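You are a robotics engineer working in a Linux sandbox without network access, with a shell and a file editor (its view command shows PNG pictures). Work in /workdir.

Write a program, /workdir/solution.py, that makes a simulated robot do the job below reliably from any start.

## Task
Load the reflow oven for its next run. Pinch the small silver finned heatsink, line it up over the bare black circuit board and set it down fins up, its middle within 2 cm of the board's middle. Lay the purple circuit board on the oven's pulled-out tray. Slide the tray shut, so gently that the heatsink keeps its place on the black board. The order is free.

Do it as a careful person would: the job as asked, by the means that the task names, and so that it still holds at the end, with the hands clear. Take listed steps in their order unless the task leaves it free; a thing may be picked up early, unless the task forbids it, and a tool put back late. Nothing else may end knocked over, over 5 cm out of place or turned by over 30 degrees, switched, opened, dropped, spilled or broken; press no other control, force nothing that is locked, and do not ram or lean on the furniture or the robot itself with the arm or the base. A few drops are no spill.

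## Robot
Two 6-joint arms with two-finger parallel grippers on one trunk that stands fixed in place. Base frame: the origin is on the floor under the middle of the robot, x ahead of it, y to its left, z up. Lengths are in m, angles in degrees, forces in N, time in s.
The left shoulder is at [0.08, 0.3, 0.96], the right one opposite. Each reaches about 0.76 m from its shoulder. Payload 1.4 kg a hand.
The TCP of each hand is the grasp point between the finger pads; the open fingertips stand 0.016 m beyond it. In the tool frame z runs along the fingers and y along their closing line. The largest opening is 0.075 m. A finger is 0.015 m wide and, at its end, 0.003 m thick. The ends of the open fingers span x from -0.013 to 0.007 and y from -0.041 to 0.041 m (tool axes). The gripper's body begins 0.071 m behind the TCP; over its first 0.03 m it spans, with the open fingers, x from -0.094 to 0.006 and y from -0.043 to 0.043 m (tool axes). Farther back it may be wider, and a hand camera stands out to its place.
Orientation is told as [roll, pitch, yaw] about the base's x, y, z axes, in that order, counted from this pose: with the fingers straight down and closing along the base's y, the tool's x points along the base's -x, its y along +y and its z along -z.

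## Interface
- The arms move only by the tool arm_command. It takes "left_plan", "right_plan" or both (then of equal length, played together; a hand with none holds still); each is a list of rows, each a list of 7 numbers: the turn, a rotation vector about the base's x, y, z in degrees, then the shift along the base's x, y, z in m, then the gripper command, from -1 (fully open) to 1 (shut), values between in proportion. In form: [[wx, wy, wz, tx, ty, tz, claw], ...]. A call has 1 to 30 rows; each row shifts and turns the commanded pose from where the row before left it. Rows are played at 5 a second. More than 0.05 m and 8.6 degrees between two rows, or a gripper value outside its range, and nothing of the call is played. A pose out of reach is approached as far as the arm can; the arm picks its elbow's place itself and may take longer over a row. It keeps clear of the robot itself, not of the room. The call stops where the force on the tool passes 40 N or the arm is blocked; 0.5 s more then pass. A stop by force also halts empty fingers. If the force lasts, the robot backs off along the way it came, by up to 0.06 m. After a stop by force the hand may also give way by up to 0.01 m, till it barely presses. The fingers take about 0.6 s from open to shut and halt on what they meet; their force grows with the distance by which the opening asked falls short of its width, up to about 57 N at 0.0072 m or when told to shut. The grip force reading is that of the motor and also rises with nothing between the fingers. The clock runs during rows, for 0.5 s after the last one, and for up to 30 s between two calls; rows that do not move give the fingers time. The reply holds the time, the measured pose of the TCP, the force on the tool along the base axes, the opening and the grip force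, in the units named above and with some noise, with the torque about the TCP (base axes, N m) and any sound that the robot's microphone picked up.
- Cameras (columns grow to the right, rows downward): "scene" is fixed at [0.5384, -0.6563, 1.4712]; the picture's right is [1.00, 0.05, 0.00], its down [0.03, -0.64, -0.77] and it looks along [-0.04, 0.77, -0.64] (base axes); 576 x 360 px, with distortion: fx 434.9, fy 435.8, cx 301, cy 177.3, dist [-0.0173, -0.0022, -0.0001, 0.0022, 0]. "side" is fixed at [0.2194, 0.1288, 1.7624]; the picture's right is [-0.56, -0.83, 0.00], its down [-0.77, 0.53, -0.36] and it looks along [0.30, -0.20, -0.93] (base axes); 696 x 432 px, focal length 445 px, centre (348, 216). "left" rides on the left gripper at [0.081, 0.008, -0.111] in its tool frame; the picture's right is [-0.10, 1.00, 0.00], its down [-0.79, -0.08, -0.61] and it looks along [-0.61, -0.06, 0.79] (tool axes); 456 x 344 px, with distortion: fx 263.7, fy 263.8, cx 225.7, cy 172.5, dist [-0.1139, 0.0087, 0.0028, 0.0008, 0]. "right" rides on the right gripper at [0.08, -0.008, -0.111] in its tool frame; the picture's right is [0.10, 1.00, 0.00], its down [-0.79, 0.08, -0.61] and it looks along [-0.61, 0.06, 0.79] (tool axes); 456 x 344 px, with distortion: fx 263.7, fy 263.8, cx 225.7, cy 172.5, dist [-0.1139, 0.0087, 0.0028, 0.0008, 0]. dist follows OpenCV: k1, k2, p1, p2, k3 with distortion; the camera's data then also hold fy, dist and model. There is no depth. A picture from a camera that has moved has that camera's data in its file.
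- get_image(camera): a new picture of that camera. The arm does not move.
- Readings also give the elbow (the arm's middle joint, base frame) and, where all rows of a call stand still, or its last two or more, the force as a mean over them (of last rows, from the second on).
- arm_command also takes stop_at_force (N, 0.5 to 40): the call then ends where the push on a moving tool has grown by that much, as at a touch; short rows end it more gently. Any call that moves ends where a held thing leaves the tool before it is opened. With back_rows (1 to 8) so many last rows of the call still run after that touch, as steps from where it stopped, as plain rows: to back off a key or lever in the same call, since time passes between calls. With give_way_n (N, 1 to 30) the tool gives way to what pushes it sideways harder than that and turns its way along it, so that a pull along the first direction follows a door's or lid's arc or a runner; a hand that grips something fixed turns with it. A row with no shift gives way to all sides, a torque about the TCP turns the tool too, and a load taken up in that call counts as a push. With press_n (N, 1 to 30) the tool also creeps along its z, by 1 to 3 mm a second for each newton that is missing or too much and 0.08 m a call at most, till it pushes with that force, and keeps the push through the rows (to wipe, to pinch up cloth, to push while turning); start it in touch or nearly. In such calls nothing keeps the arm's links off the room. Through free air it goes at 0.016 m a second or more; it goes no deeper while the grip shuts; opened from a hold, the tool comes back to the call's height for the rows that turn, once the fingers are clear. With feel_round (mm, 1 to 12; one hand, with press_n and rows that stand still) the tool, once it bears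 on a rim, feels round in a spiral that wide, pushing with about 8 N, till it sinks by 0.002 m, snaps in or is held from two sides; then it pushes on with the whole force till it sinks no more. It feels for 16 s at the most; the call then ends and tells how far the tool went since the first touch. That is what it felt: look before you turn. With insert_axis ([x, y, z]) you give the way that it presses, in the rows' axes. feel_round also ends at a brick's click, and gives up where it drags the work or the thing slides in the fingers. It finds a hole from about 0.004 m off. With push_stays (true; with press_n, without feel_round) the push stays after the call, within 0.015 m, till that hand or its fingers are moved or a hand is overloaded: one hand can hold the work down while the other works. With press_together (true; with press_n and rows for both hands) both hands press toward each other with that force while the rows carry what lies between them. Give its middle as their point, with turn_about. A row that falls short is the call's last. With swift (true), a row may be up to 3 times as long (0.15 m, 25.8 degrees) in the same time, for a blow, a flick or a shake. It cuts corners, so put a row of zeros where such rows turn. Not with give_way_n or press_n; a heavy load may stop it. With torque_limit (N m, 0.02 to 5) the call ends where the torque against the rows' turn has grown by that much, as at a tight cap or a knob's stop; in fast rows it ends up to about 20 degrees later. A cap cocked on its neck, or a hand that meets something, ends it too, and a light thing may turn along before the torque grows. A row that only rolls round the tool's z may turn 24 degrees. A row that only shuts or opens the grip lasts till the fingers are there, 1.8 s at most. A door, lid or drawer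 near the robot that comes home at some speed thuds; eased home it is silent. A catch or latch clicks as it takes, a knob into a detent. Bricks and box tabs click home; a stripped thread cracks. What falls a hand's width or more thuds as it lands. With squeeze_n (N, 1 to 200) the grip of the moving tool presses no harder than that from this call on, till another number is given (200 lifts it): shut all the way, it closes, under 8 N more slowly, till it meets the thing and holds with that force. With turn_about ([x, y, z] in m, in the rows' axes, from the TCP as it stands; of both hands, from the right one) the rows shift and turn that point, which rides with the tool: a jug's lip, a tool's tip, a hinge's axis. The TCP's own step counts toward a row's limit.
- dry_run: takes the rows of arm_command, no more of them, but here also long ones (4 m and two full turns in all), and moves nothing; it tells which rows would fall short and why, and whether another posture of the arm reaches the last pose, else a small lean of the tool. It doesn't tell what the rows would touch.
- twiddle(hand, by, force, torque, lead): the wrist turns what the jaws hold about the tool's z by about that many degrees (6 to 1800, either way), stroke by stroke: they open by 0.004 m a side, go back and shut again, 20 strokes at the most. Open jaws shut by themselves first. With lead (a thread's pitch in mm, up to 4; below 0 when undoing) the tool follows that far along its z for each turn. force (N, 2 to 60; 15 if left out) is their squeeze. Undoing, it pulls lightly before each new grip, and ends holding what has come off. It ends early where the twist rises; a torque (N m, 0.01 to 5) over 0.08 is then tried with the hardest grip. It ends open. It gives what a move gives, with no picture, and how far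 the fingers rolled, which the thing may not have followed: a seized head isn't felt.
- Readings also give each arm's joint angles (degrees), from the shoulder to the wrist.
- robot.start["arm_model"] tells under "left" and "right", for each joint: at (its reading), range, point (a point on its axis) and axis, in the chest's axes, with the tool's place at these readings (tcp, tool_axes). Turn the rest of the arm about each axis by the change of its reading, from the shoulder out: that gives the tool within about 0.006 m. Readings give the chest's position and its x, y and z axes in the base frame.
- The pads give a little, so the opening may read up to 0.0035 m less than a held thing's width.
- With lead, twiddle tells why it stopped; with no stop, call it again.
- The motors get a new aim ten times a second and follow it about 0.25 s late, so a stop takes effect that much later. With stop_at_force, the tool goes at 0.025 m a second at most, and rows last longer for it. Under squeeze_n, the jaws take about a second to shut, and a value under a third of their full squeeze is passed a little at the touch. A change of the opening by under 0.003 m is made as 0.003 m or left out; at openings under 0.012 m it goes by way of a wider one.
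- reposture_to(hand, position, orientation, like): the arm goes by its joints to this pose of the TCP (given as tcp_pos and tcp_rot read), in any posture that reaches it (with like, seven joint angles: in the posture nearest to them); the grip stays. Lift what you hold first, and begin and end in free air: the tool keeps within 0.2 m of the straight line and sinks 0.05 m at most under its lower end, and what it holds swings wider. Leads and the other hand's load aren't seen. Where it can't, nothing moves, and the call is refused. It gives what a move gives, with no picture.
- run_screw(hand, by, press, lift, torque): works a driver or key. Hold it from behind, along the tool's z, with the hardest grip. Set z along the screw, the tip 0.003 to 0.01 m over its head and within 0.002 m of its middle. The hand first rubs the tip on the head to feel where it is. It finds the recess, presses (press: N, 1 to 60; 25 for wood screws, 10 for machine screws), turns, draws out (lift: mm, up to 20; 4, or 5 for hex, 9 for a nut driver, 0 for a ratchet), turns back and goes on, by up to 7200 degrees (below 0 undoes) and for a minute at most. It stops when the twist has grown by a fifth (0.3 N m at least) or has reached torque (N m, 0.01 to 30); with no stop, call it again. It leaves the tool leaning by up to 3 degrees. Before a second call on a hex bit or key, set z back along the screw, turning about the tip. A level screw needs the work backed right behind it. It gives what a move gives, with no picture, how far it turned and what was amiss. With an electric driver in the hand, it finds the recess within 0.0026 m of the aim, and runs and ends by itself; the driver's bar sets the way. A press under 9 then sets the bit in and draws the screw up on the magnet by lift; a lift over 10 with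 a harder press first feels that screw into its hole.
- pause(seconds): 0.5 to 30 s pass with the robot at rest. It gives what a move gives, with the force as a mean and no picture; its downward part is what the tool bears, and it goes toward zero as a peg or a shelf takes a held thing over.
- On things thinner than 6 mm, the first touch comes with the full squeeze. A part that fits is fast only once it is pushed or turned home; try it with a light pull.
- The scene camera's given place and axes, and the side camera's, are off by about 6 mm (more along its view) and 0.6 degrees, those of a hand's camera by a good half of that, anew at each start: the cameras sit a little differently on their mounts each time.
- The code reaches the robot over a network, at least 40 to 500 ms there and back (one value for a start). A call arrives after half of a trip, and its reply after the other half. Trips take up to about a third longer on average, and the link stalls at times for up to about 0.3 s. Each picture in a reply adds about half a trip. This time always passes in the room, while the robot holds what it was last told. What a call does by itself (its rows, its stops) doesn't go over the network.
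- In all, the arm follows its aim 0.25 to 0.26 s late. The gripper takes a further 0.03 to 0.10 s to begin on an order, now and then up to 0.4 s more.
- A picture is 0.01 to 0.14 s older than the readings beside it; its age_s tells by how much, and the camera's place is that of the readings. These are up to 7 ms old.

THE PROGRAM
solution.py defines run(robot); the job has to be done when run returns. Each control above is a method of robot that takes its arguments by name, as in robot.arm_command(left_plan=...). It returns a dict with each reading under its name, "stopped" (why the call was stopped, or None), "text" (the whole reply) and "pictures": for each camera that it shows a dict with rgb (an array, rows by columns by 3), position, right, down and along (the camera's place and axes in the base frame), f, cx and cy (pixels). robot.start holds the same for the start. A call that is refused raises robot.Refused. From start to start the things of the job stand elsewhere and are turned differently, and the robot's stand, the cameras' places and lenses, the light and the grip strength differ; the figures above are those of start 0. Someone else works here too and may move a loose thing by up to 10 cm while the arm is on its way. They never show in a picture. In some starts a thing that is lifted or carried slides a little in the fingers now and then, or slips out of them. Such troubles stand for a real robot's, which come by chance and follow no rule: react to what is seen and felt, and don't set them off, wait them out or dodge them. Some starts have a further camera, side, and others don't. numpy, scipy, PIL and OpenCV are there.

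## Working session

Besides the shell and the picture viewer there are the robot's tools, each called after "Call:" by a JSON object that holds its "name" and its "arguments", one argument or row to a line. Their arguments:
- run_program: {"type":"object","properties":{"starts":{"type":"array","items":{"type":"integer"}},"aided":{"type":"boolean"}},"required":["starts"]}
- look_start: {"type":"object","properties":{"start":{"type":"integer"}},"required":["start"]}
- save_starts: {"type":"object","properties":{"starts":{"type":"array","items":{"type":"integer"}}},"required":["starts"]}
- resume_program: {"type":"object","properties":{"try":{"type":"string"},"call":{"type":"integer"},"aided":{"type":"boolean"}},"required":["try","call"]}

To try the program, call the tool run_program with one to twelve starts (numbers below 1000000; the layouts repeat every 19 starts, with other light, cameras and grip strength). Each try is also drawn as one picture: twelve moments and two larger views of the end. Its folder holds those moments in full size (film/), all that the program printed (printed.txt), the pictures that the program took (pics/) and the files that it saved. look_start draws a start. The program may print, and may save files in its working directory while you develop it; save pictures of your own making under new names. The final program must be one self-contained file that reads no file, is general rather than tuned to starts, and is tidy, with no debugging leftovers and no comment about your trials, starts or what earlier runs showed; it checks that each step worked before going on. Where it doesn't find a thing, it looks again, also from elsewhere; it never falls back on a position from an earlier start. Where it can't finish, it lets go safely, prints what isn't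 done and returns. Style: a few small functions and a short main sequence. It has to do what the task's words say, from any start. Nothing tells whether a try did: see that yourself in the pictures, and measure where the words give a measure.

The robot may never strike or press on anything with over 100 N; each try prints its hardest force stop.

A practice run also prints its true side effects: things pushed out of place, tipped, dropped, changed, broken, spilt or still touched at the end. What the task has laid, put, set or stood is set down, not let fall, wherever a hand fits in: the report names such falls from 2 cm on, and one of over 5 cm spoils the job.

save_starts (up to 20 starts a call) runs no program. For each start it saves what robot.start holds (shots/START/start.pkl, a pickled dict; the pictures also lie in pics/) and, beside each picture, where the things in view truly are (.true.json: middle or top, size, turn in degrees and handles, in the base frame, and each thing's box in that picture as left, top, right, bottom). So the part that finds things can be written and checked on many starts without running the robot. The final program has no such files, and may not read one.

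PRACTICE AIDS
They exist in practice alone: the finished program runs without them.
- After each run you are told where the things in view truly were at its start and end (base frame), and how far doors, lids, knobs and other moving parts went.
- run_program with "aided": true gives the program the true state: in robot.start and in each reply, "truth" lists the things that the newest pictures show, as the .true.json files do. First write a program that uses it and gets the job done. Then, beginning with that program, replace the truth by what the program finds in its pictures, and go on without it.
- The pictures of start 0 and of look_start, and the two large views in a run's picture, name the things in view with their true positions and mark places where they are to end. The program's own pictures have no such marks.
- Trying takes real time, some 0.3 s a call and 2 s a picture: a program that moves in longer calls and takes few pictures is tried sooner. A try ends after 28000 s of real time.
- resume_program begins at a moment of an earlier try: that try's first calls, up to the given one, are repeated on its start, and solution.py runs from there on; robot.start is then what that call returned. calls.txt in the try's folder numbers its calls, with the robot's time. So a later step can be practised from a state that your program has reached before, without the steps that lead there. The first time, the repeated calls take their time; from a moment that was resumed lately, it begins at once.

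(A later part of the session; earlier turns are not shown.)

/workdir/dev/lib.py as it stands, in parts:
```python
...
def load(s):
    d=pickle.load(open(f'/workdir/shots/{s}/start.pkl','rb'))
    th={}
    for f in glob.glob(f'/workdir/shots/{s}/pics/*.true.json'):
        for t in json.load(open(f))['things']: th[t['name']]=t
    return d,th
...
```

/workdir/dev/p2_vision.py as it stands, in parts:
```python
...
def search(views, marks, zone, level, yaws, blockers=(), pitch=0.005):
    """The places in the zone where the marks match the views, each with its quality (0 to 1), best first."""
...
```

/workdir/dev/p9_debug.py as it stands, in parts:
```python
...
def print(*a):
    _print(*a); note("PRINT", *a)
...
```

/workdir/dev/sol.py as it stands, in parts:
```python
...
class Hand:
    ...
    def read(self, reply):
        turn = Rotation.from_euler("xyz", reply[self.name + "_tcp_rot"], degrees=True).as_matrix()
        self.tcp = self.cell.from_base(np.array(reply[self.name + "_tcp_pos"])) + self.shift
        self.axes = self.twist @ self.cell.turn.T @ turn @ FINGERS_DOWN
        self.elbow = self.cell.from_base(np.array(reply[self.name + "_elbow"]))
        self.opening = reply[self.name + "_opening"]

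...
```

Call:
{"name": "run_program", "arguments": {
  "starts": [24,20,23,25,27,28,29,30,31,33,35,37],
  "aided": true
}}

```text
start 24: the program ran to its end; ended at 334 s after 216 calls; force stops 0; side effects: none; picture: runs/011_start24/film.png
truly, at the start (base frame, m): heatsink middle [0.594, -0.4, 0.861], turned -85.0 degrees; bare bus board middle [0.633, -0.056, 0.887], turned 158.0 degrees; lighting board middle [0.568, 0.14, 0.857], turned -139.0 degrees; reflow oven tray top [0.59, -0.05, 0.886], turned -90.0 degrees; reflow oven drawer middle [0.545, -0.05, 0.899], slid to 0.2 (shut 0.0, open 0.2); stencil printer lid middle [0.603, 0.37, 0.884], turned to -0.0 degrees (shut 0.0, open 100.0); stencil squeegee middle [0.619, 0.44, 0.913], slid to 0.0 (shut 0.0, open 0.14); crimper lever middle [0.553, -0.7, 1.033], turned to -38.0 degrees (shut -38.0, open 2.0); inspection microscope save button middle [0.655, -0.49, 0.883], slid to -0.0 (shut 0.0, open 0.003); inspection microscope  switch middle [0.665, -0.362, 0.885], turned to -7.0 degrees (shut -7.0, open 7.0); encoder board middle [0.53, 0.71, 0.857], turned -90.0 degrees
truly, at the end (base frame, m): reflow oven drawer middle [0.745, -0.05, 0.899], slid to 0.0 (shut 0.0, open 0.2); stencil printer lid middle [0.603, 0.37, 0.884], turned to -0.0 degrees (shut 0.0, open 100.0); stencil squeegee middle [0.619, 0.44, 0.913], slid to 0.0 (shut 0.0, open 0.14); inspection microscope  switch middle [0.665, -0.362, 0.885], turned to -7.0 degrees (shut -7.0, open 7.0); inspection microscope save button middle [0.655, -0.49, 0.883], slid to -0.0 (shut 0.0, open 0.003); reflow oven power switch middle [0.684, -0.17, 1.022], turned to -7.0 degrees (shut -7.0, open 7.0)
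truly, parts that move: reflow oven drawer slides from 0 (shut) to 200 (open) mm: 200 at the start, -0 to 200 on the way, 0 at the end; stencil printer lid turns from 0 (shut) to 100 (open) degrees: -0 at the start, -0 to -0 on the way, -0 at the end; stencil squeegee slides from 0 (shut) to 140 (open) mm: 0 at the start, 0 to 0 on the way, 0 at the end; crimper lever turns from -38 (shut) to 2 (open) degrees: -38 at the start, -38 to -38 on the way, -38 at the end; inspection microscope save button slides from 0 (shut) to 3 (open) mm: -0 at the start, -0 to -0 on the way, -0 at the end; inspection microscope  switch turns from -7 (shut) to 7 (open) degrees: -7 at the start, -7 to -7 on the way, -7 at the end; reflow oven power switch turns from -7 (shut) to 7 (open) degrees: -7 at the start, -7 to -7 on the way, -7 at the end; reflow oven start button slides from 0 (shut) to 3 (open) mm: -0 at the start, -0 to -0 on the way, -0 at the end
Done: the tray is loaded and shut.
calls 217 cpu 33

start 20: the program ran to its end; ended at 292 s after 191 calls; force stops 0; side effects: none; picture: runs/011_start20/film.png
truly, at the start (base frame, m): heatsink middle [0.414, -0.088, 0.861], turned 65.0 degrees; bare bus board middle [0.549, 0.042, 0.887], turned -84.0 degrees; lighting board middle [0.484, 0.361, 0.857], turned -165.0 degrees; reflow oven tray top [0.54, 0.15, 0.886], turned -90.0 degrees; reflow oven drawer middle [0.495, 0.15, 0.899], slid to 0.2 (shut 0.0, open 0.2); inspection microscope save button middle [0.605, -0.29, 0.883], slid to -0.0 (shut 0.0, open 0.003); inspection microscope  switch middle [0.615, -0.162, 0.885], turned to -7.0 degrees (shut -7.0, open 7.0); crimper lever middle [0.503, -0.5, 1.033], turned to -38.0 degrees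 (shut -38.0, open 2.0); inspection microscope middle [0.7, -0.23, 1.015], turned -90.0 degrees; stencil printer lid middle [0.553, 0.57, 0.884], turned to -0.0 degrees (shut 0.0, open 100.0); microscope head middle [0.712, -0.23, 1.072], slid to 0.0 (shut 0.0, open 0.03); reflow oven start button middle [0.636, 0.1, 1.022], slid to -0.0 (shut 0.0, open 0.003); microscope focus dial middle [0.8, -0.258, 0.99], turned to 0.1 degrees (shut 0.0, open 180.0); reflow oven power switch middle [0.634, 0.03, 1.022], turned to -7.0 degrees (shut -7.0, open 7.0); stencil squeegee middle [0.569, 0.64, 0.913], slid to 0.0 (shut 0.0, open 0.14)
truly, at the end (base frame, m): reflow oven drawer middle [0.695, 0.15, 0.899], slid to 0.0 (shut 0.0, open 0.2); crimper lever middle [0.503, -0.5, 1.033], turned to -38.0 degrees (shut -38.0, open 2.0); inspection microscope save button middle [0.605, -0.29, 0.883], slid to -0.0 (shut 0.0, open 0.003); stencil printer lid middle [0.553, 0.57, 0.884], turned to -0.0 degrees (shut 0.0, open 100.0); inspection microscope  switch middle [0.615, -0.162, 0.885], turned to -7.0 degrees (shut -7.0, open 7.0); reflow oven start button middle [0.636, 0.1, 1.022], slid to -0.0 (shut 0.0, open 0.003); stencil squeegee middle [0.569, 0.64, 0.913], slid to 0.0 (shut 0.0, open 0.14); microscope head middle [0.712, -0.23, 1.072], slid to 0.0 (shut 0.0, open 0.03)
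truly, parts that move: reflow oven drawer slides from 0 (shut) to 200 (open) mm: 200 at the start, -0 to 200 on the way, 0 at the end; inspection microscope save button slides from 0 (shut) to 3 (open) mm: -0 at the start, -0 to -0 on the way, -0 at the end; inspection microscope  switch turns from -7 (shut) to 7 (open) degrees: -7 at the start, -7 to -7 on the way, -7 at the end; crimper lever turns from -38 (shut) to 2 (open) degrees: -38 at the start, -38 to -38 on the way, -38 at the end; stencil printer lid turns from 0 (shut) to 100 (open) degrees: -0 at the start, -0 to -0 on the way, -0 at the end; microscope head slides from 0 (shut) to 30 (open) mm: 0 at the start, 0 to 0 on the way, 0 at the end; reflow oven start button slides from 0 (shut) to 3 (open) mm: -0 at the start, -0 to -0 on the way, -0 at the end; microscope focus dial turns from 0 (shut) to 180 (open) degrees: 0.1 at the start, 0.1 to 0.1 on the way, 0.1 at the end
Done: the tray is loaded and shut.
calls 192 cpu 25

start 23: the program ran to its end; ended at 353 s after 211 calls; force stops 0; side effects: none; picture: runs/011_start23/film.png
truly, at the start (base frame, m): heatsink middle [0.406, -0.256, 0.861], turned -10.0 degrees; bare bus board middle [0.496, 0.116, 0.887], turned -49.0 degrees; lighting board middle [0.444, 0.306, 0.857], turned -104.0 degrees; reflow oven tray top [0.49, 0.1, 0.886], turned -90.0 degrees; reflow oven drawer middle [0.445, 0.1, 0.899], slid to 0.2 (shut 0.0, open 0.2); stencil printer lid middle [0.503, 0.52, 0.884], turned to -0.0 degrees (shut 0.0, open 100.0); inspection microscope save button middle [0.555, -0.34, 0.883], slid to -0.0 (shut 0.0, open 0.003); inspection microscope  switch middle [0.565, -0.212, 0.885], turned to -7.0 degrees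 (shut -7.0, open 7.0); stencil squeegee middle [0.519, 0.59, 0.913], slid to 0.0 (shut 0.0, open 0.14); crimper lever middle [0.453, -0.55, 1.033], turned to -38.0 degrees (shut -38.0, open 2.0); reflow oven start button middle [0.586, 0.05, 1.022], slid to -0.0 (shut 0.0, open 0.003); inspection microscope middle [0.65, -0.28, 1.015], turned -90.0 degrees; reflow oven power switch middle [0.584, -0.02, 1.022], turned to -7.0 degrees (shut -7.0, open 7.0); microscope head middle [0.662, -0.28, 1.072], slid to 0.0 (shut 0.0, open 0.03); reflow oven middle [0.74, 0.1, 0.955], turned -90.0 degrees
truly, at the end (base frame, m): reflow oven drawer middle [0.645, 0.1, 0.899], slid to 0.0 (shut 0.0, open 0.2); crimper lever middle [0.453, -0.55, 1.033], turned to -38.0 degrees (shut -38.0, open 2.0); inspection microscope save button middle [0.555, -0.34, 0.883], slid to -0.0 (shut 0.0, open 0.003); stencil printer lid middle [0.503, 0.52, 0.884], turned to -0.0 degrees (shut 0.0, open 100.0); inspection microscope  switch middle [0.565, -0.212, 0.885], turned to -7.0 degrees (shut -7.0, open 7.0); stencil squeegee middle [0.519, 0.59, 0.913], slid to 0.0 (shut 0.0, open 0.14); microscope head middle [0.662, -0.28, 1.072], slid to 0.0 (shut 0.0, open 0.03); inspection microscope middle [0.65, -0.28, 1.015], turned -90.0 degrees; reflow oven start button middle [0.586, 0.05, 1.022], slid to -0.0 (shut 0.0, open 0.003); reflow oven power switch middle [0.584, -0.02, 1.022], turned to -7.0 degrees (shut -7.0, open 7.0)
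truly, parts that move: reflow oven drawer slides from 0 (shut) to 200 (open) mm: 200 at the start, 0 to 200 on the way, 0 at the end; stencil printer lid turns from 0 (shut) to 100 (open) degrees: -0 at the start, -0 to -0 on the way, -0 at the end; inspection microscope save button slides from 0 (shut) to 3 (open) mm: -0 at the start, -0 to -0 on the way, -0 at the end; inspection microscope  switch turns from -7 (shut) to 7 (open) degrees: -7 at the start, -7 to -7 on the way, -7 at the end; stencil squeegee slides from 0 (shut) to 140 (open) mm: 0 at the start, 0 to 0 on the way, 0 at the end; crimper lever turns from -38 (shut) to 2 (open) degrees: -38 at the start, -38 to -38 on the way, -38 at the end; reflow oven start button slides from 0 (shut) to 3 (open) mm: -0 at the start, -0 to -0 on the way, -0 at the end; reflow oven power switch turns from -7 (shut) to 7 (open) degrees: -7 at the start, -7 to -7 on the way, -7 at the end
Looking again: the purple board is not where it seemed to be.
Done: the tray is loaded and shut.
calls 212 cpu 35

start 25: the program ran to its end; ended at 320 s after 221 calls; force stops 0; side effects: none; picture: runs/011_start25/film.png
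truly, at the start (base frame, m): heatsink middle [0.571, -0.347, 0.861], turned 16.0 degrees; bare bus board middle [0.614, -0.011, 0.887], turned 158.0 degrees; lighting board middle [0.433, 0.207, 0.857], turned 158.0 degrees; reflow oven tray top [0.59, 0.0, 0.886], turned -90.0 degrees; reflow oven drawer middle [0.545, 0.0, 0.899], slid to 0.2 (shut 0.0, open 0.2); stencil printer lid middle [0.603, 0.42, 0.884], turned to -0.0 degrees (shut 0.0, open 100.0); stencil squeegee middle [0.619, 0.49, 0.913], slid to 0.0 (shut 0.0, open 0.14); crimper lever middle [0.553, -0.65, 1.033], turned to -38.0 degrees (shut -38.0, open 2.0); inspection microscope save button middle [0.655, -0.44, 0.883], slid to -0.0 (shut 0.0, open 0.003); inspection microscope  switch middle [0.665, -0.312, 0.885], turned to -7.0 degrees (shut -7.0, open 7.0); silicone mat middle [0.52, -0.93, 0.852], turned -90.0 degrees
truly, at the end (base frame, m): reflow oven drawer middle [0.745, 0.0, 0.899], slid to 0.0 (shut 0.0, open 0.2); stencil printer lid middle [0.603, 0.42, 0.884], turned to -0.0 degrees (shut 0.0, open 100.0); stencil squeegee middle [0.619, 0.49, 0.913], slid to 0.0 (shut 0.0, open 0.14); inspection microscope  switch middle [0.665, -0.312, 0.885], turned to -7.0 degrees (shut -7.0, open 7.0); inspection microscope save button middle [0.655, -0.44, 0.883], slid to -0.0 (shut 0.0, open 0.003); reflow oven power switch middle [0.684, -0.12, 1.022], turned to -7.0 degrees (shut -7.0, open 7.0); crimper lever middle [0.553, -0.65, 1.033], turned to -38.0 degrees (shut -38.0, open 2.0)
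truly, parts that move: reflow oven drawer slides from 0 (shut) to 200 (open) mm: 200 at the start, -0 to 200 on the way, 0 at the end; stencil printer lid turns from 0 (shut) to 100 (open) degrees: -0 at the start, -0 to -0 on the way, -0 at the end; stencil squeegee slides from 0 (shut) to 140 (open) mm: 0 at the start, 0 to 0 on the way, 0 at the end; crimper lever turns from -38 (shut) to 2 (open) degrees: -38 at the start, -38 to -38 on the way, -38 at the end; inspection microscope save button slides from 0 (shut) to 3 (open) mm: -0 at the start, -0 to -0 on the way, -0 at the end; inspection microscope  switch turns from -7 (shut) to 7 (open) degrees: -7 at the start, -7 to -7 on the way, -7 at the end; reflow oven start button slides from 0 (shut) to 3 (open) mm: -0 at the start, -0 to -0 on the way, -0 at the end; reflow oven power switch turns from -7 (shut) to 7 (open) degrees: -7 at the start, -7 to -7 on the way, -7 at the end
Done: the tray is loaded and shut.
calls 222 cpu 30

start 27: the program ran to its end; ended at 296 s after 190 calls; force stops 0; side effects: none; picture: runs/011_start27/film.png
truly, at the start (base frame, m): heatsink middle [0.506, -0.25, 0.861], turned -113.0 degrees; bare bus board middle [0.503, -0.073, 0.887], turned 100.0 degrees; lighting board middle [0.501, 0.2, 0.857], turned 84.0 degrees; reflow oven tray top [0.54, -0.05, 0.886], turned -90.0 degrees; reflow oven drawer middle [0.495, -0.05, 0.899], slid to 0.2 (shut 0.0, open 0.2); stencil printer lid middle [0.553, 0.37, 0.884], turned to -0.0 degrees (shut 0.0, open 100.0); stencil squeegee middle [0.569, 0.44, 0.913], slid to 0.0 (shut 0.0, open 0.14); inspection microscope save button middle [0.605, -0.49, 0.883], slid to -0.0 (shut 0.0, open 0.003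); reflow oven power switch middle [0.634, -0.17, 1.022], turned to -7.0 degrees (shut -7.0, open 7.0); reflow oven start button middle [0.636, -0.1, 1.022], slid to -0.0 (shut 0.0, open 0.003); inspection microscope middle [0.7, -0.43, 1.015], turned -90.0 degrees; microscope head middle [0.712, -0.43, 1.072], slid to 0.0 (shut 0.0, open 0.03); encoder board middle [0.48, 0.71, 0.857], turned -90.0 degrees; crimper lever middle [0.503, -0.7, 1.033], turned to -38.0 degrees (shut -38.0, open 2.0)
truly, at the end (base frame, m): reflow oven drawer middle [0.695, -0.05, 0.899], slid to 0.0 (shut 0.0, open 0.2); stencil printer lid middle [0.553, 0.37, 0.884], turned to -0.0 degrees (shut 0.0, open 100.0); stencil squeegee middle [0.569, 0.44, 0.913], slid to 0.0 (shut 0.0, open 0.14); inspection microscope  switch middle [0.615, -0.362, 0.885], turned to -7.0 degrees (shut -7.0, open 7.0); reflow oven power switch middle [0.634, -0.17, 1.022], turned to -7.0 degrees (shut -7.0, open 7.0); inspection microscope save button middle [0.605, -0.49, 0.883], slid to -0.0 (shut 0.0, open 0.003); reflow oven start button middle [0.636, -0.1, 1.022], slid to -0.0 (shut 0.0, open 0.003); crimper lever middle [0.503, -0.7, 1.033], turned to -38.0 degrees (shut -38.0, open 2.0)
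truly, parts that move: reflow oven drawer slides from 0 (shut) to 200 (open) mm: 200 at the start, -0 to 200 on the way, 0 at the end; stencil printer lid turns from 0 (shut) to 100 (open) degrees: -0 at the start, -0 to -0 on the way, -0 at the end; stencil squeegee slides from 0 (shut) to 140 (open) mm: 0 at the start, 0 to 0 on the way, 0 at the end; inspection microscope save button slides from 0 (shut) to 3 (open) mm: -0 at the start, -0 to -0 on the way, -0 at the end; reflow oven power switch turns from -7 (shut) to 7 (open) degrees: -7 at the start, -7 to -7 on the way, -7 at the end; reflow oven start button slides from 0 (shut) to 3 (open) mm: -0 at the start, -0 to -0 on the way, -0 at the end; microscope head slides from 0 (shut) to 30 (open) mm: 0 at the start, 0 to 0 on the way, 0 at the end; crimper lever turns from -38 (shut) to 2 (open) degrees: -38 at the start, -38 to -38 on the way, -38 at the end
Done: the tray is loaded and shut.
calls 191 cpu 26

start 28: the program ran to its end; ended at 292 s after 203 calls; force stops 0; side effects: none; picture: runs/011_start28/film.png
truly, at the start (base frame, m): heatsink middle [0.44, -0.281, 0.861], turned -166.0 degrees; bare bus board middle [0.563, -0.163, 0.887], turned -145.0 degrees; lighting board middle [0.456, 0.197, 0.857], turned 117.0 degrees; reflow oven tray top [0.59, -0.05, 0.886], turned -90.0 degrees; reflow oven drawer middle [0.545, -0.05, 0.899], slid to 0.2 (shut 0.0, open 0.2); stencil printer lid middle [0.603, 0.37, 0.884], turned to -0.0 degrees (shut 0.0, open 100.0); stencil squeegee middle [0.619, 0.44, 0.913], slid to 0.0 (shut 0.0, open 0.14); crimper lever middle [0.553, -0.7, 1.033], turned to -38.0 degrees (shut -38.0, open 2.0); inspection microscope save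 button middle [0.655, -0.49, 0.883], slid to -0.0 (shut 0.0, open 0.003); inspection microscope  switch middle [0.665, -0.362, 0.885], turned to -7.0 degrees (shut -7.0, open 7.0); encoder board middle [0.53, 0.71, 0.857], turned -90.0 degrees
truly, at the end (base frame, m): reflow oven drawer middle [0.745, -0.05, 0.899], slid to 0.0 (shut 0.0, open 0.2); stencil printer lid middle [0.603, 0.37, 0.884], turned to -0.0 degrees (shut 0.0, open 100.0); stencil squeegee middle [0.619, 0.44, 0.913], slid to 0.0 (shut 0.0, open 0.14); inspection microscope  switch middle [0.665, -0.362, 0.885], turned to -7.0 degrees (shut -7.0, open 7.0); reflow oven power switch middle [0.684, -0.17, 1.022], turned to -7.0 degrees (shut -7.0, open 7.0); inspection microscope save button middle [0.655, -0.49, 0.883], slid to -0.0 (shut 0.0, open 0.003)
truly, parts that move: reflow oven drawer slides from 0 (shut) to 200 (open) mm: 200 at the start, -0 to 200 on the way, 0 at the end; stencil printer lid turns from 0 (shut) to 100 (open) degrees: -0 at the start, -0 to -0 on the way, -0 at the end; stencil squeegee slides from 0 (shut) to 140 (open) mm: 0 at the start, 0 to 0 on the way, 0 at the end; crimper lever turns from -38 (shut) to 2 (open) degrees: -38 at the start, -38 to -38 on the way, -38 at the end; inspection microscope save button slides from 0 (shut) to 3 (open) mm: -0 at the start, -0 to -0 on the way, -0 at the end; inspection microscope  switch turns from -7 (shut) to 7 (open) degrees: -7 at the start, -7 to -7 on the way, -7 at the end; reflow oven power switch turns from -7 (shut) to 7 (open) degrees: -7 at the start, -7 to -7 on the way, -7 at the end; reflow oven start button slides from 0 (shut) to 3 (open) mm: -0 at the start, -0 to -0 on the way, -0 at the end
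Looking again: the heatsink is not where it seemed to be.
Done: the tray is loaded and shut.
calls 204 cpu 32

start 29: the program ran to its end; ended at 265 s after 190 calls; force stops 0; side effects: none; picture: runs/011_start29/film.png
truly, at the start (base frame, m): heatsink middle [0.556, -0.255, 0.861], turned 103.0 degrees; bare bus board middle [0.601, -0.031, 0.887], turned 129.0 degrees; lighting board middle [0.47, 0.25, 0.857], turned 3.0 degrees; reflow oven tray top [0.59, 0.0, 0.886], turned -90.0 degrees; reflow oven drawer middle [0.545, 0.0, 0.899], slid to 0.2 (shut 0.0, open 0.2); stencil printer lid middle [0.603, 0.42, 0.884], turned to -0.0 degrees (shut 0.0, open 100.0); inspection microscope  switch middle [0.665, -0.312, 0.885], turned to -7.0 degrees (shut -7.0, open 7.0); stencil squeegee middle [0.619, 0.49, 0.913], slid to 0.0 (shut 0.0, open 0.14); reflow oven power switch middle [0.684, -0.12, 1.022], turned to -7.0 degrees (shut -7.0, open 7.0); inspection microscope middle [0.75, -0.38, 1.015], turned -90.0 degrees; reflow oven start button middle [0.686, -0.05, 1.022], slid to -0.0 (shut 0.0, open 0.003); microscope head middle [0.762, -0.38, 1.072], slid to 0.0 (shut 0.0, open 0.03)
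truly, at the end (base frame, m): reflow oven drawer middle [0.745, 0.0, 0.899], slid to 0.0 (shut 0.0, open 0.2); stencil printer lid middle [0.603, 0.42, 0.884], turned to -0.0 degrees (shut 0.0, open 100.0); stencil squeegee middle [0.619, 0.49, 0.913], slid to 0.0 (shut 0.0, open 0.14); inspection microscope  switch middle [0.665, -0.312, 0.885], turned to -7.0 degrees (shut -7.0, open 7.0); crimper lever middle [0.553, -0.65, 1.033], turned to -38.0 degrees (shut -38.0, open 2.0); inspection microscope save button middle [0.655, -0.44, 0.883], slid to -0.0 (shut 0.0, open 0.003)
truly, parts that move: reflow oven drawer slides from 0 (shut) to 200 (open) mm: 200 at the start, -0 to 200 on the way, 0 at the end; stencil printer lid turns from 0 (shut) to 100 (open) degrees: -0 at the start, -0 to -0 on the way, -0 at the end; inspection microscope  switch turns from -7 (shut) to 7 (open) degrees: -7 at the start, -7 to -7 on the way, -7 at the end; stencil squeegee slides from 0 (shut) to 140 (open) mm: 0 at the start, 0 to 0 on the way, 0 at the end; reflow oven power switch turns from -7 (shut) to 7 (open) degrees: -7 at the start, -7 to -7 on the way, -7 at the end; reflow oven start button slides from 0 (shut) to 3 (open) mm: -0 at the start, -0 to -0 on the way, -0 at the end; microscope head slides from 0 (shut) to 30 (open) mm: 0 at the start, 0 to 0 on the way, 0 at the end; crimper lever turns from -38 (shut) to 2 (open) degrees: -38 at the start, -38 to -38 on the way, -38 at the end
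Done: the tray is loaded and shut.
calls 191 cpu 26

start 30: the program ran to its end; ended at 293 s after 205 calls; force stops 0; side effects: none; picture: runs/011_start30/film.png
truly, at the start (base frame, m): heatsink middle [0.549, -0.414, 0.861], turned 106.0 degrees; bare bus board middle [0.625, -0.15, 0.887], turned -168.0 degrees; lighting board middle [0.608, 0.201, 0.857], turned 154.0 degrees; reflow oven tray top [0.64, -0.05, 0.886], turned -90.0 degrees; reflow oven drawer middle [0.595, -0.05, 0.899], slid to 0.2 (shut 0.0, open 0.2); stencil printer lid middle [0.653, 0.37, 0.884], turned to -0.0 degrees (shut 0.0, open 100.0); stencil squeegee middle [0.669, 0.44, 0.913], slid to 0.0 (shut 0.0, open 0.14); inspection microscope save button middle [0.705, -0.49, 0.883], slid to -0.0 (shut 0.0, open 0.003)
truly, at the end (base frame, m): reflow oven drawer middle [0.795, -0.05, 0.899], slid to 0.0 (shut 0.0, open 0.2); stencil printer lid middle [0.653, 0.37, 0.884], turned to -0.0 degrees (shut 0.0, open 100.0); stencil squeegee middle [0.669, 0.44, 0.913], slid to 0.0 (shut 0.0, open 0.14)
truly, parts that move: reflow oven drawer slides from 0 (shut) to 200 (open) mm: 200 at the start, -0 to 200 on the way, 0 at the end; stencil printer lid turns from 0 (shut) to 100 (open) degrees: -0 at the start, -0 to -0 on the way, -0 at the end; stencil squeegee slides from 0 (shut) to 140 (open) mm: 0 at the start, 0 to 0 on the way, 0 at the end; inspection microscope save button slides from 0 (shut) to 3 (open) mm: -0 at the start, -0 to -0 on the way, -0 at the end; inspection microscope  switch turns from -7 (shut) to 7 (open) degrees: -7 at the start, -7 to -7 on the way, -7 at the end; reflow oven start button slides from 0 (shut) to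 3 (open) mm: -0 at the start, -0 to -0 on the way, -0 at the end; reflow oven power switch turns from -7 (shut) to 7 (open) degrees: -7 at the start, -7 to -7 on the way, -7 at the end; crimper lever turns from -38 (shut) to 2 (open) degrees: -38 at the start, -38 to -38 on the way, -38 at the end
Done: the tray is loaded and shut.
calls 206 cpu 26

start 31: the program ran to its end; ended at 304 s after 206 calls; force stops 0; side effects: none; picture: runs/011_start31/film.png
truly, at the start (base frame, m): heatsink middle [0.458, -0.236, 0.861], turned -23.0 degrees; bare bus board middle [0.636, -0.014, 0.887], turned 101.0 degrees; lighting board middle [0.57, 0.345, 0.857], turned -48.0 degrees; reflow oven tray top [0.59, 0.1, 0.886], turned -90.0 degrees; reflow oven drawer middle [0.545, 0.1, 0.899], slid to 0.2 (shut 0.0, open 0.2); inspection microscope  switch middle [0.665, -0.212, 0.885], turned to -7.0 degrees (shut -7.0, open 7.0); crimper lever middle [0.553, -0.55, 1.033], turned to -38.0 degrees (shut -38.0, open 2.0); inspection microscope middle [0.75, -0.28, 1.015], turned -90.0 degrees; stencil printer lid middle [0.603, 0.52, 0.884], turned to -0.0 degrees (shut 0.0, open 100.0); microscope head middle [0.762, -0.28, 1.072], slid to 0.0 (shut 0.0, open 0.03); reflow oven power switch middle [0.684, -0.02, 1.022], turned to -7.0 degrees (shut -7.0, open 7.0); stencil squeegee middle [0.619, 0.59, 0.913], slid to 0.0 (shut 0.0, open 0.14)
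truly, at the end (base frame, m): reflow oven drawer middle [0.745, 0.1, 0.899], slid to 0.0 (shut 0.0, open 0.2); crimper lever middle [0.553, -0.55, 1.033], turned to -38.0 degrees (shut -38.0, open 2.0); stencil printer lid middle [0.603, 0.52, 0.884], turned to -0.0 degrees (shut 0.0, open 100.0); inspection microscope save button middle [0.655, -0.34, 0.883], slid to -0.0 (shut 0.0, open 0.003); inspection microscope  switch middle [0.665, -0.212, 0.885], turned to -7.0 degrees (shut -7.0, open 7.0)
truly, parts that move: reflow oven drawer slides from 0 (shut) to 200 (open) mm: 200 at the start, -0 to 200 on the way, 0 at the end; inspection microscope  switch turns from -7 (shut) to 7 (open) degrees: -7 at the start, -7 to -7 on the way, -7 at the end; crimper lever turns from -38 (shut) to 2 (open) degrees: -38 at the start, -38 to -38 on the way, -38 at the end; stencil printer lid turns from 0 (shut) to 100 (open) degrees: -0 at the start, -0 to -0 on the way, -0 at the end; microscope head slides from 0 (shut) to 30 (open) mm: 0 at the start, 0 to 0 on the way, 0 at the end; reflow oven power switch turns from -7 (shut) to 7 (open) degrees: -7 at the start, -7 to -7 on the way, -7 at the end; stencil squeegee slides from 0 (shut) to 140 (open) mm: 0 at the start, 0 to 0 on the way, 0 at the end; inspection microscope save button slides from 0 (shut) to 3 (open) mm: -0 at the start, -0 to -0 on the way, -0 at the end
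Done: the tray is loaded and shut.
calls 207 cpu 33

start 33: the program ran to its end; ended at 332 s after 203 calls; force stops 0; side effects: none; picture: runs/011_start33/film.png
truly, at the start (base frame, m): heatsink middle [0.561, -0.361, 0.861], turned -53.0 degrees; bare bus board middle [0.604, -0.112, 0.887], turned 96.0 degrees; lighting board middle [0.479, 0.372, 0.857], turned -171.0 degrees; reflow oven tray top [0.64, 0.0, 0.886], turned -90.0 degrees; reflow oven drawer middle [0.595, 0.0, 0.899], slid to 0.2 (shut 0.0, open 0.2); stencil printer lid middle [0.653, 0.42, 0.884], turned to -0.0 degrees (shut 0.0, open 100.0); stencil squeegee middle [0.669, 0.49, 0.913], slid to 0.0 (shut 0.0, open 0.14); inspection microscope save button middle [0.705, -0.44, 0.883], slid to -0.0 (shut 0.0, open 0.003)
truly, at the end (base frame, m): reflow oven drawer middle [0.795, 0.0, 0.899], slid to 0.0 (shut 0.0, open 0.2); stencil printer lid middle [0.653, 0.42, 0.884], turned to -0.0 degrees (shut 0.0, open 100.0); stencil squeegee middle [0.669, 0.49, 0.913], slid to 0.0 (shut 0.0, open 0.14)
truly, parts that move: reflow oven drawer slides from 0 (shut) to 200 (open) mm: 200 at the start, -0 to 200 on the way, 0 at the end; stencil printer lid turns from 0 (shut) to 100 (open) degrees: -0 at the start, -0 to -0 on the way, -0 at the end; stencil squeegee slides from 0 (shut) to 140 (open) mm: 0 at the start, 0 to 0 on the way, 0 at the end; inspection microscope save button slides from 0 (shut) to 3 (open) mm: -0 at the start, -0 to -0 on the way, -0 at the end; inspection microscope  switch turns from -7 (shut) to 7 (open) degrees: -7 at the start, -7 to -7 on the way, -7 at the end; reflow oven power switch turns from -7 (shut) to 7 (open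) degrees: -7 at the start, -7 to -7 on the way, -7 at the end; crimper lever turns from -38 (shut) to 2 (open) degrees: -38 at the start, -38 to -38 on the way, -38 at the end; microscope head slides from 0 (shut) to 30 (open) mm: 0 at the start, 0 to 0 on the way, 0 at the end
Done: the tray is loaded and shut.
calls 204 cpu 26

start 35: the program ran to its end; ended at 308 s after 195 calls; force stops 0; side effects: none; picture: runs/011_start35/film.png
truly, at the start (base frame, m): heatsink middle [0.461, -0.176, 0.861], turned 149.0 degrees; bare bus board middle [0.511, 0.115, 0.887], turned -132.0 degrees; lighting board middle [0.492, 0.362, 0.857], turned 135.0 degrees; reflow oven tray top [0.54, 0.15, 0.886], turned -90.0 degrees; reflow oven drawer middle [0.495, 0.15, 0.899], slid to 0.2 (shut 0.0, open 0.2); inspection microscope save button middle [0.605, -0.29, 0.883], slid to -0.0 (shut 0.0, open 0.003); inspection microscope  switch middle [0.615, -0.162, 0.885], turned to -7.0 degrees (shut -7.0, open 7.0); crimper lever middle [0.503, -0.5, 1.033], turned to -38.0 degrees (shut -38.0, open 2.0); inspection microscope middle [0.7, -0.23, 1.015], turned -90.0 degrees; stencil printer lid middle [0.553, 0.57, 0.884], turned to -0.0 degrees (shut 0.0, open 100.0); microscope head middle [0.712, -0.23, 1.072], slid to 0.0 (shut 0.0, open 0.03); reflow oven start button middle [0.636, 0.1, 1.022], slid to -0.0 (shut 0.0, open 0.003); reflow oven power switch middle [0.634, 0.03, 1.022], turned to -7.0 degrees (shut -7.0, open 7.0); stencil squeegee middle [0.569, 0.64, 0.913], slid to 0.0 (shut 0.0, open 0.14)
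truly, at the end (base frame, m): reflow oven drawer middle [0.695, 0.15, 0.899], slid to 0.0 (shut 0.0, open 0.2); crimper lever middle [0.503, -0.5, 1.033], turned to -38.0 degrees (shut -38.0, open 2.0); inspection microscope save button middle [0.605, -0.29, 0.883], slid to -0.0 (shut 0.0, open 0.003); stencil printer lid middle [0.553, 0.57, 0.884], turned to -0.0 degrees (shut 0.0, open 100.0); inspection microscope  switch middle [0.615, -0.162, 0.885], turned to -7.0 degrees (shut -7.0, open 7.0); reflow oven start button middle [0.636, 0.1, 1.022], slid to -0.0 (shut 0.0, open 0.003); microscope head middle [0.712, -0.23, 1.072], slid to 0.0 (shut 0.0, open 0.03); stencil squeegee middle [0.569, 0.64, 0.913], slid to 0.0 (shut 0.0, open 0.14)
truly, parts that move: reflow oven drawer slides from 0 (shut) to 200 (open) mm: 200 at the start, -0 to 200 on the way, 0 at the end; inspection microscope save button slides from 0 (shut) to 3 (open) mm: -0 at the start, -0 to -0 on the way, -0 at the end; inspection microscope  switch turns from -7 (shut) to 7 (open) degrees: -7 at the start, -7 to -7 on the way, -7 at the end; crimper lever turns from -38 (shut) to 2 (open) degrees: -38 at the start, -38 to -38 on the way, -38 at the end; stencil printer lid turns from 0 (shut) to 100 (open) degrees: -0 at the start, -0 to -0 on the way, -0 at the end; microscope head slides from 0 (shut) to 30 (open) mm: 0 at the start, 0 to 0 on the way, 0 at the end; reflow oven start button slides from 0 (shut) to 3 (open) mm: -0 at the start, -0 to -0 on the way, -0 at the end; reflow oven power switch turns from -7 (shut) to 7 (open) degrees: -7 at the start, -7 to -7 on the way, -7 at the end
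Done: the tray is loaded and shut.
calls 196 cpu 26

start 37: the program ran to its end; ended at 296 s after 223 calls; force stops 0; side effects: none; picture: runs/011_start37/film.png
truly, at the start (base frame, m): heatsink middle [0.558, -0.192, 0.861], turned 97.0 degrees; bare bus board middle [0.582, -0.026, 0.887], turned -154.0 degrees; lighting board middle [0.42, 0.102, 0.857], turned 109.0 degrees; reflow oven tray top [0.59, 0.0, 0.886], turned -90.0 degrees; reflow oven drawer middle [0.545, 0.0, 0.899], slid to 0.2 (shut 0.0, open 0.2); stencil printer lid middle [0.603, 0.42, 0.884], turned to -0.0 degrees (shut 0.0, open 100.0); inspection microscope  switch middle [0.665, -0.312, 0.885], turned to -7.0 degrees (shut -7.0, open 7.0); stencil squeegee middle [0.619, 0.49, 0.913], slid to 0.0 (shut 0.0, open 0.14); reflow oven power switch middle [0.684, -0.12, 1.022], turned to -7.0 degrees (shut -7.0, open 7.0); inspection microscope middle [0.75, -0.38, 1.015], turned -90.0 degrees; reflow oven start button middle [0.686, -0.05, 1.022], slid to -0.0 (shut 0.0, open 0.003); microscope head middle [0.762, -0.38, 1.072], slid to 0.0 (shut 0.0, open 0.03)
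truly, at the end (base frame, m): reflow oven drawer middle [0.745, 0.0, 0.899], slid to 0.0 (shut 0.0, open 0.2); stencil printer lid middle [0.603, 0.42, 0.884], turned to -0.0 degrees (shut 0.0, open 100.0); stencil squeegee middle [0.619, 0.49, 0.913], slid to 0.0 (shut 0.0, open 0.14); inspection microscope  switch middle [0.665, -0.312, 0.885], turned to -7.0 degrees (shut -7.0, open 7.0); crimper lever middle [0.553, -0.65, 1.033], turned to -38.0 degrees (shut -38.0, open 2.0)
truly, parts that move: reflow oven drawer slides from 0 (shut) to 200 (open) mm: 200 at the start, -0 to 200 on the way, 0 at the end; stencil printer lid turns from 0 (shut) to 100 (open) degrees: -0 at the start, -0 to -0 on the way, -0 at the end; inspection microscope  switch turns from -7 (shut) to 7 (open) degrees: -7 at the start, -7 to -7 on the way, -7 at the end; stencil squeegee slides from 0 (shut) to 140 (open) mm: 0 at the start, 0 to 0 on the way, 0 at the end; reflow oven power switch turns from -7 (shut) to 7 (open) degrees: -7 at the start, -7 to -7 on the way, -7 at the end; reflow oven start button slides from 0 (shut) to 3 (open) mm: -0 at the start, -0 to -0 on the way, -0 at the end; microscope head slides from 0 (shut) to 30 (open) mm: 0 at the start, 0 to 0 on the way, 0 at the end; crimper lever turns from -38 (shut) to 2 (open) degrees: -38 at the start, -38 to -38 on the way, -38 at the end
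Done: the tray is loaded and shut.
calls 224 cpu 29
```

```bash
cd /workdir/dev; cat > sumry.py <<'E'
import sys,glob,re,pickle,numpy as np
for d in sorted(glob.glob(f'/workdir/runs/{sys.argv[1]}_*')):
    N=open(d+'/notes.txt').read(); L=pickle.load(open(d+'/log.pkl','rb'))
    end=[l for l in N.split('\n') if ' END ' in l][0]
    v=[np.array(a.split()+[b],float) for a,b in re.findall(r'true \[(.*?)\]\[(.*?)\]',end)]
    s=d.split('/')[-1]+(' side' if 'side' in L['log'][0][2]['pictures'] else ' ----')
    if len(v)==3:
        h,b,p=v; c,sn=np.cos(np.radians(p[3])),np.sin(np.radians(p[3])); ex=45*abs(c)+30*abs(sn); ey=45*abs(sn)+30*abs(c)
        s+=f" heat off {np.linalg.norm(h[:2]-b[:2]):.0f} z{h[2]:.0f} purp margin {min(102-abs(p[0]-200)-ex,150-abs(p[1])-ey):.0f} z{p[2]:.0f}"
    F=max(np.linalg.norm(r.get(k+'_contact_force',[0])) for _,_,r in L['log'] for k in('left','right'))
    s+=f" Fmax {F:.0f} unreg {N.count('reg False')} least {min(map(int,re.findall(r'least (-?\d+)',N)))} measF {len(re.findall('measure ..... False',N))}"
    s+=' '+' '.join(re.sub(r' (!!|PRINT)','',l)[:70] for l in N.split('\n') if re.search(r'!!|STOPPED|PRINT (?!calls|Done)',l))
    print(s)
E
python sumry.py 011; cd ../runs; grep -h "measure heats True" 011_*/notes.txt | awk '$0 ~ / 88[78]\]\[/' | cut -c1-150; grep -h "search ? " 011_*/notes.txt | awk '{print $6,$7,$8,$9,$10}' | tr '\n' ';' | cut -c1-1800
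```

```text
011_start20 side heat off 8 z899 purp margin 26 z893 Fmax 26 unreg 0 least 14 measF 1 
011_start23 side heat off 6 z899 purp margin 27 z893 Fmax 14 unreg 0 least 9 measF 2 [34] Looking again: the purple board is not where it seemed to be.
011_start24 side heat off 5 z899 purp margin 20 z893 Fmax 25 unreg 0 least 7 measF 11 
011_start25 side heat off 7 z899 purp margin 24 z893 Fmax 25 unreg 0 least 20 measF 2 
011_start27 side heat off 1 z899 purp margin 22 z893 Fmax 15 unreg 0 least 15 measF 2 
011_start28 side heat off 3 z899 purp margin 34 z893 Fmax 21 unreg 0 least 18 measF 3 [79] Looking again: the heatsink is not where it seemed to be.
011_start29 side heat off 6 z899 purp margin 34 z893 Fmax 22 unreg 0 least 17 measF 1 
011_start30 side heat off 2 z899 purp margin 22 z893 Fmax 23 unreg 0 least 24 measF 2 [189] heard thud
011_start31 side heat off 8 z899 purp margin 37 z893 Fmax 23 unreg 0 least 24 measF 8 [192] heard thud
011_start33 side heat off 8 z899 purp margin 21 z893 Fmax 18 unreg 0 least 13 measF 2 [188] heard thud
011_start35 side heat off 8 z899 purp margin 24 z893 Fmax 15 unreg 0 least 16 measF 0 
011_start37 side heat off 6 z899 purp margin 23 z893 Fmax 24 unreg 0 least 4 measF 1 
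[146]   measure heats True q0.98 dep35 d22 moved [ 2 -1 -4] [-0.5  0.2] [  17 -104  888][39] true [  16 -105  899][39]
[166]   measure heats True q1.00 dep38 d21 moved [ 1  0 -3] [-0.  -0.6] [ 12  18 888][66] true [ 10  20 899][66]
[164]   measure heats True q0.90 dep26 d28 moved [ 1  1 -4] [ 0.6 -0.1] [ 38  -9 888][147] true [ 38  -8 899][-33]
[170]   measure heats True q0.76 dep30 d23 moved [ 2  0 -5] [ 0.2 -0.3] [ 30 -14 888][60] true [ 30 -15 899][61]
[132]   measure heats True q1.00 dep40 d23 moved [ 1  1 -4] [1.1 0.6] [-37 -24 888][10] true [-38 -24 899][-171]
[148]   measure heats True q1.00 dep37 d23 moved [ 1  1 -4] [ 0.5 -1. ] [ -23 -113  888][103] true [ -24 -112  899][-76]
[137]   measure heats True q0.97 dep32 d23 moved [ 1  0 -4] [ 1.8 -0.2] [ 17 -36 888][153] true [ 16 -35 899][151]
[146]   measure heats True q0.99 dep29 d23 moved [ 1  1 -4] [-0.3 -0.2] [-13 -99 888][10] true [-14 -98 899][-171]
[159]   measure heats True q0.85 dep28 d29 moved [ 1 -1 -2] [-0.  -0.8] [  50 -119  888][31] true [  49 -121  899][31]
[147]   measure heats True q0.98 dep29 d24 moved [ 0  1 -2] [-0.1 -1. ] [ -35 -105  888][-264] true [ -34 -105  899][-83]
[148]   measure heats True q1.00 dep40 d21 moved [ 1 -1 -3] [ 0.2 -0.9] [-21 -35 888][-91] true [-22 -35 899][-91]
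[169]   measure heats True q0.96 dep34 d24 moved [ 1  1 -4] [-0.2 -0.7] [ -2 -22 888][69] true [ -3 -23 899][70]
[-1 4 0][1] q0.87 next0.32;[ 2 -2 0][0] q0.87;[ 2 -2 0][0] q0.87;[199 1 0][0] q0.60 next0.26;[0 3 0][0] q0.91 next0.27;[1 5 0][0] q0.91 next0.29;[1 4 0][0] q0.92 next0.29;[1 5 0][0] q0.92 next0.30;[198 2 0][1] q0.66 next0.08;[1 1 0][0] q0.83 next0.26;[0 0 0][0] q0.83 next0.26;[0 2 0][0] q0.82 next0.26;[200 -1 0][0] q0.58 next0.14;[-2 0 0][0] q0.87 next0.25;[-2 -1 0][0] q0.90 next0.25;[-2 0 0][0] q0.91 next0.25;[201 0 0][0] q0.63 next0.11;[-2 2 0][0] q0.81 next0.21;[-2 2 0][0] q0.81 next0.24;[-2 2 0][0] q0.81 next0.23;[196 3 0][0] q0.60 next0.22;[1 3 0][0] q0.81 next0.24;[1 4 0][0] q0.81 next0.24;[0 4 0][0] q0.82 next0.25;[1 4 0][0] q0.81 next0.27;[201 4 0][0] q0.56 next0.10;[0 3 0][1] q0.82 next0.25;[1 5 0][0] q0.82 next0.27;[1 4 0][0] q0.82 next0.25;[200 3 0][0] q0.56 next0.10;[0 2 0][0] q0.92 next0.41;[0 1 0][0] q0.92 next0.40;[2 1 0][0] q0.81 next0.41;[198 -1 0][0] q0.78 next0.14;[-2 -3 0][0] q0.90 next0.32;[0 1 0][0] q0.88 next0.32;[0 1 0][0] q0.88 next0.31;[199 -4 0][0] q0.75 next0.21;[0 1 0][0] q0.90 next0.23;[0 1 0][0] q0.90 next0.23;[0 2 0][0] q0.90 next0.25;[200 1 0][0] q0.65 next0.13;[ 2 -5 0][0] q0.65;[ 1 -5 0][0] q0.65;[ 1 -3 0][0] q0.65;[199 -4 0][0] q0.63 next0.11;[ 0 -3 0][0] q0.84;[0 4 0][0] q0.86 next0.24;[0 3 0][0] q0.85 next0.24;[200 3 0][0] q0.64 next0.18;
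```

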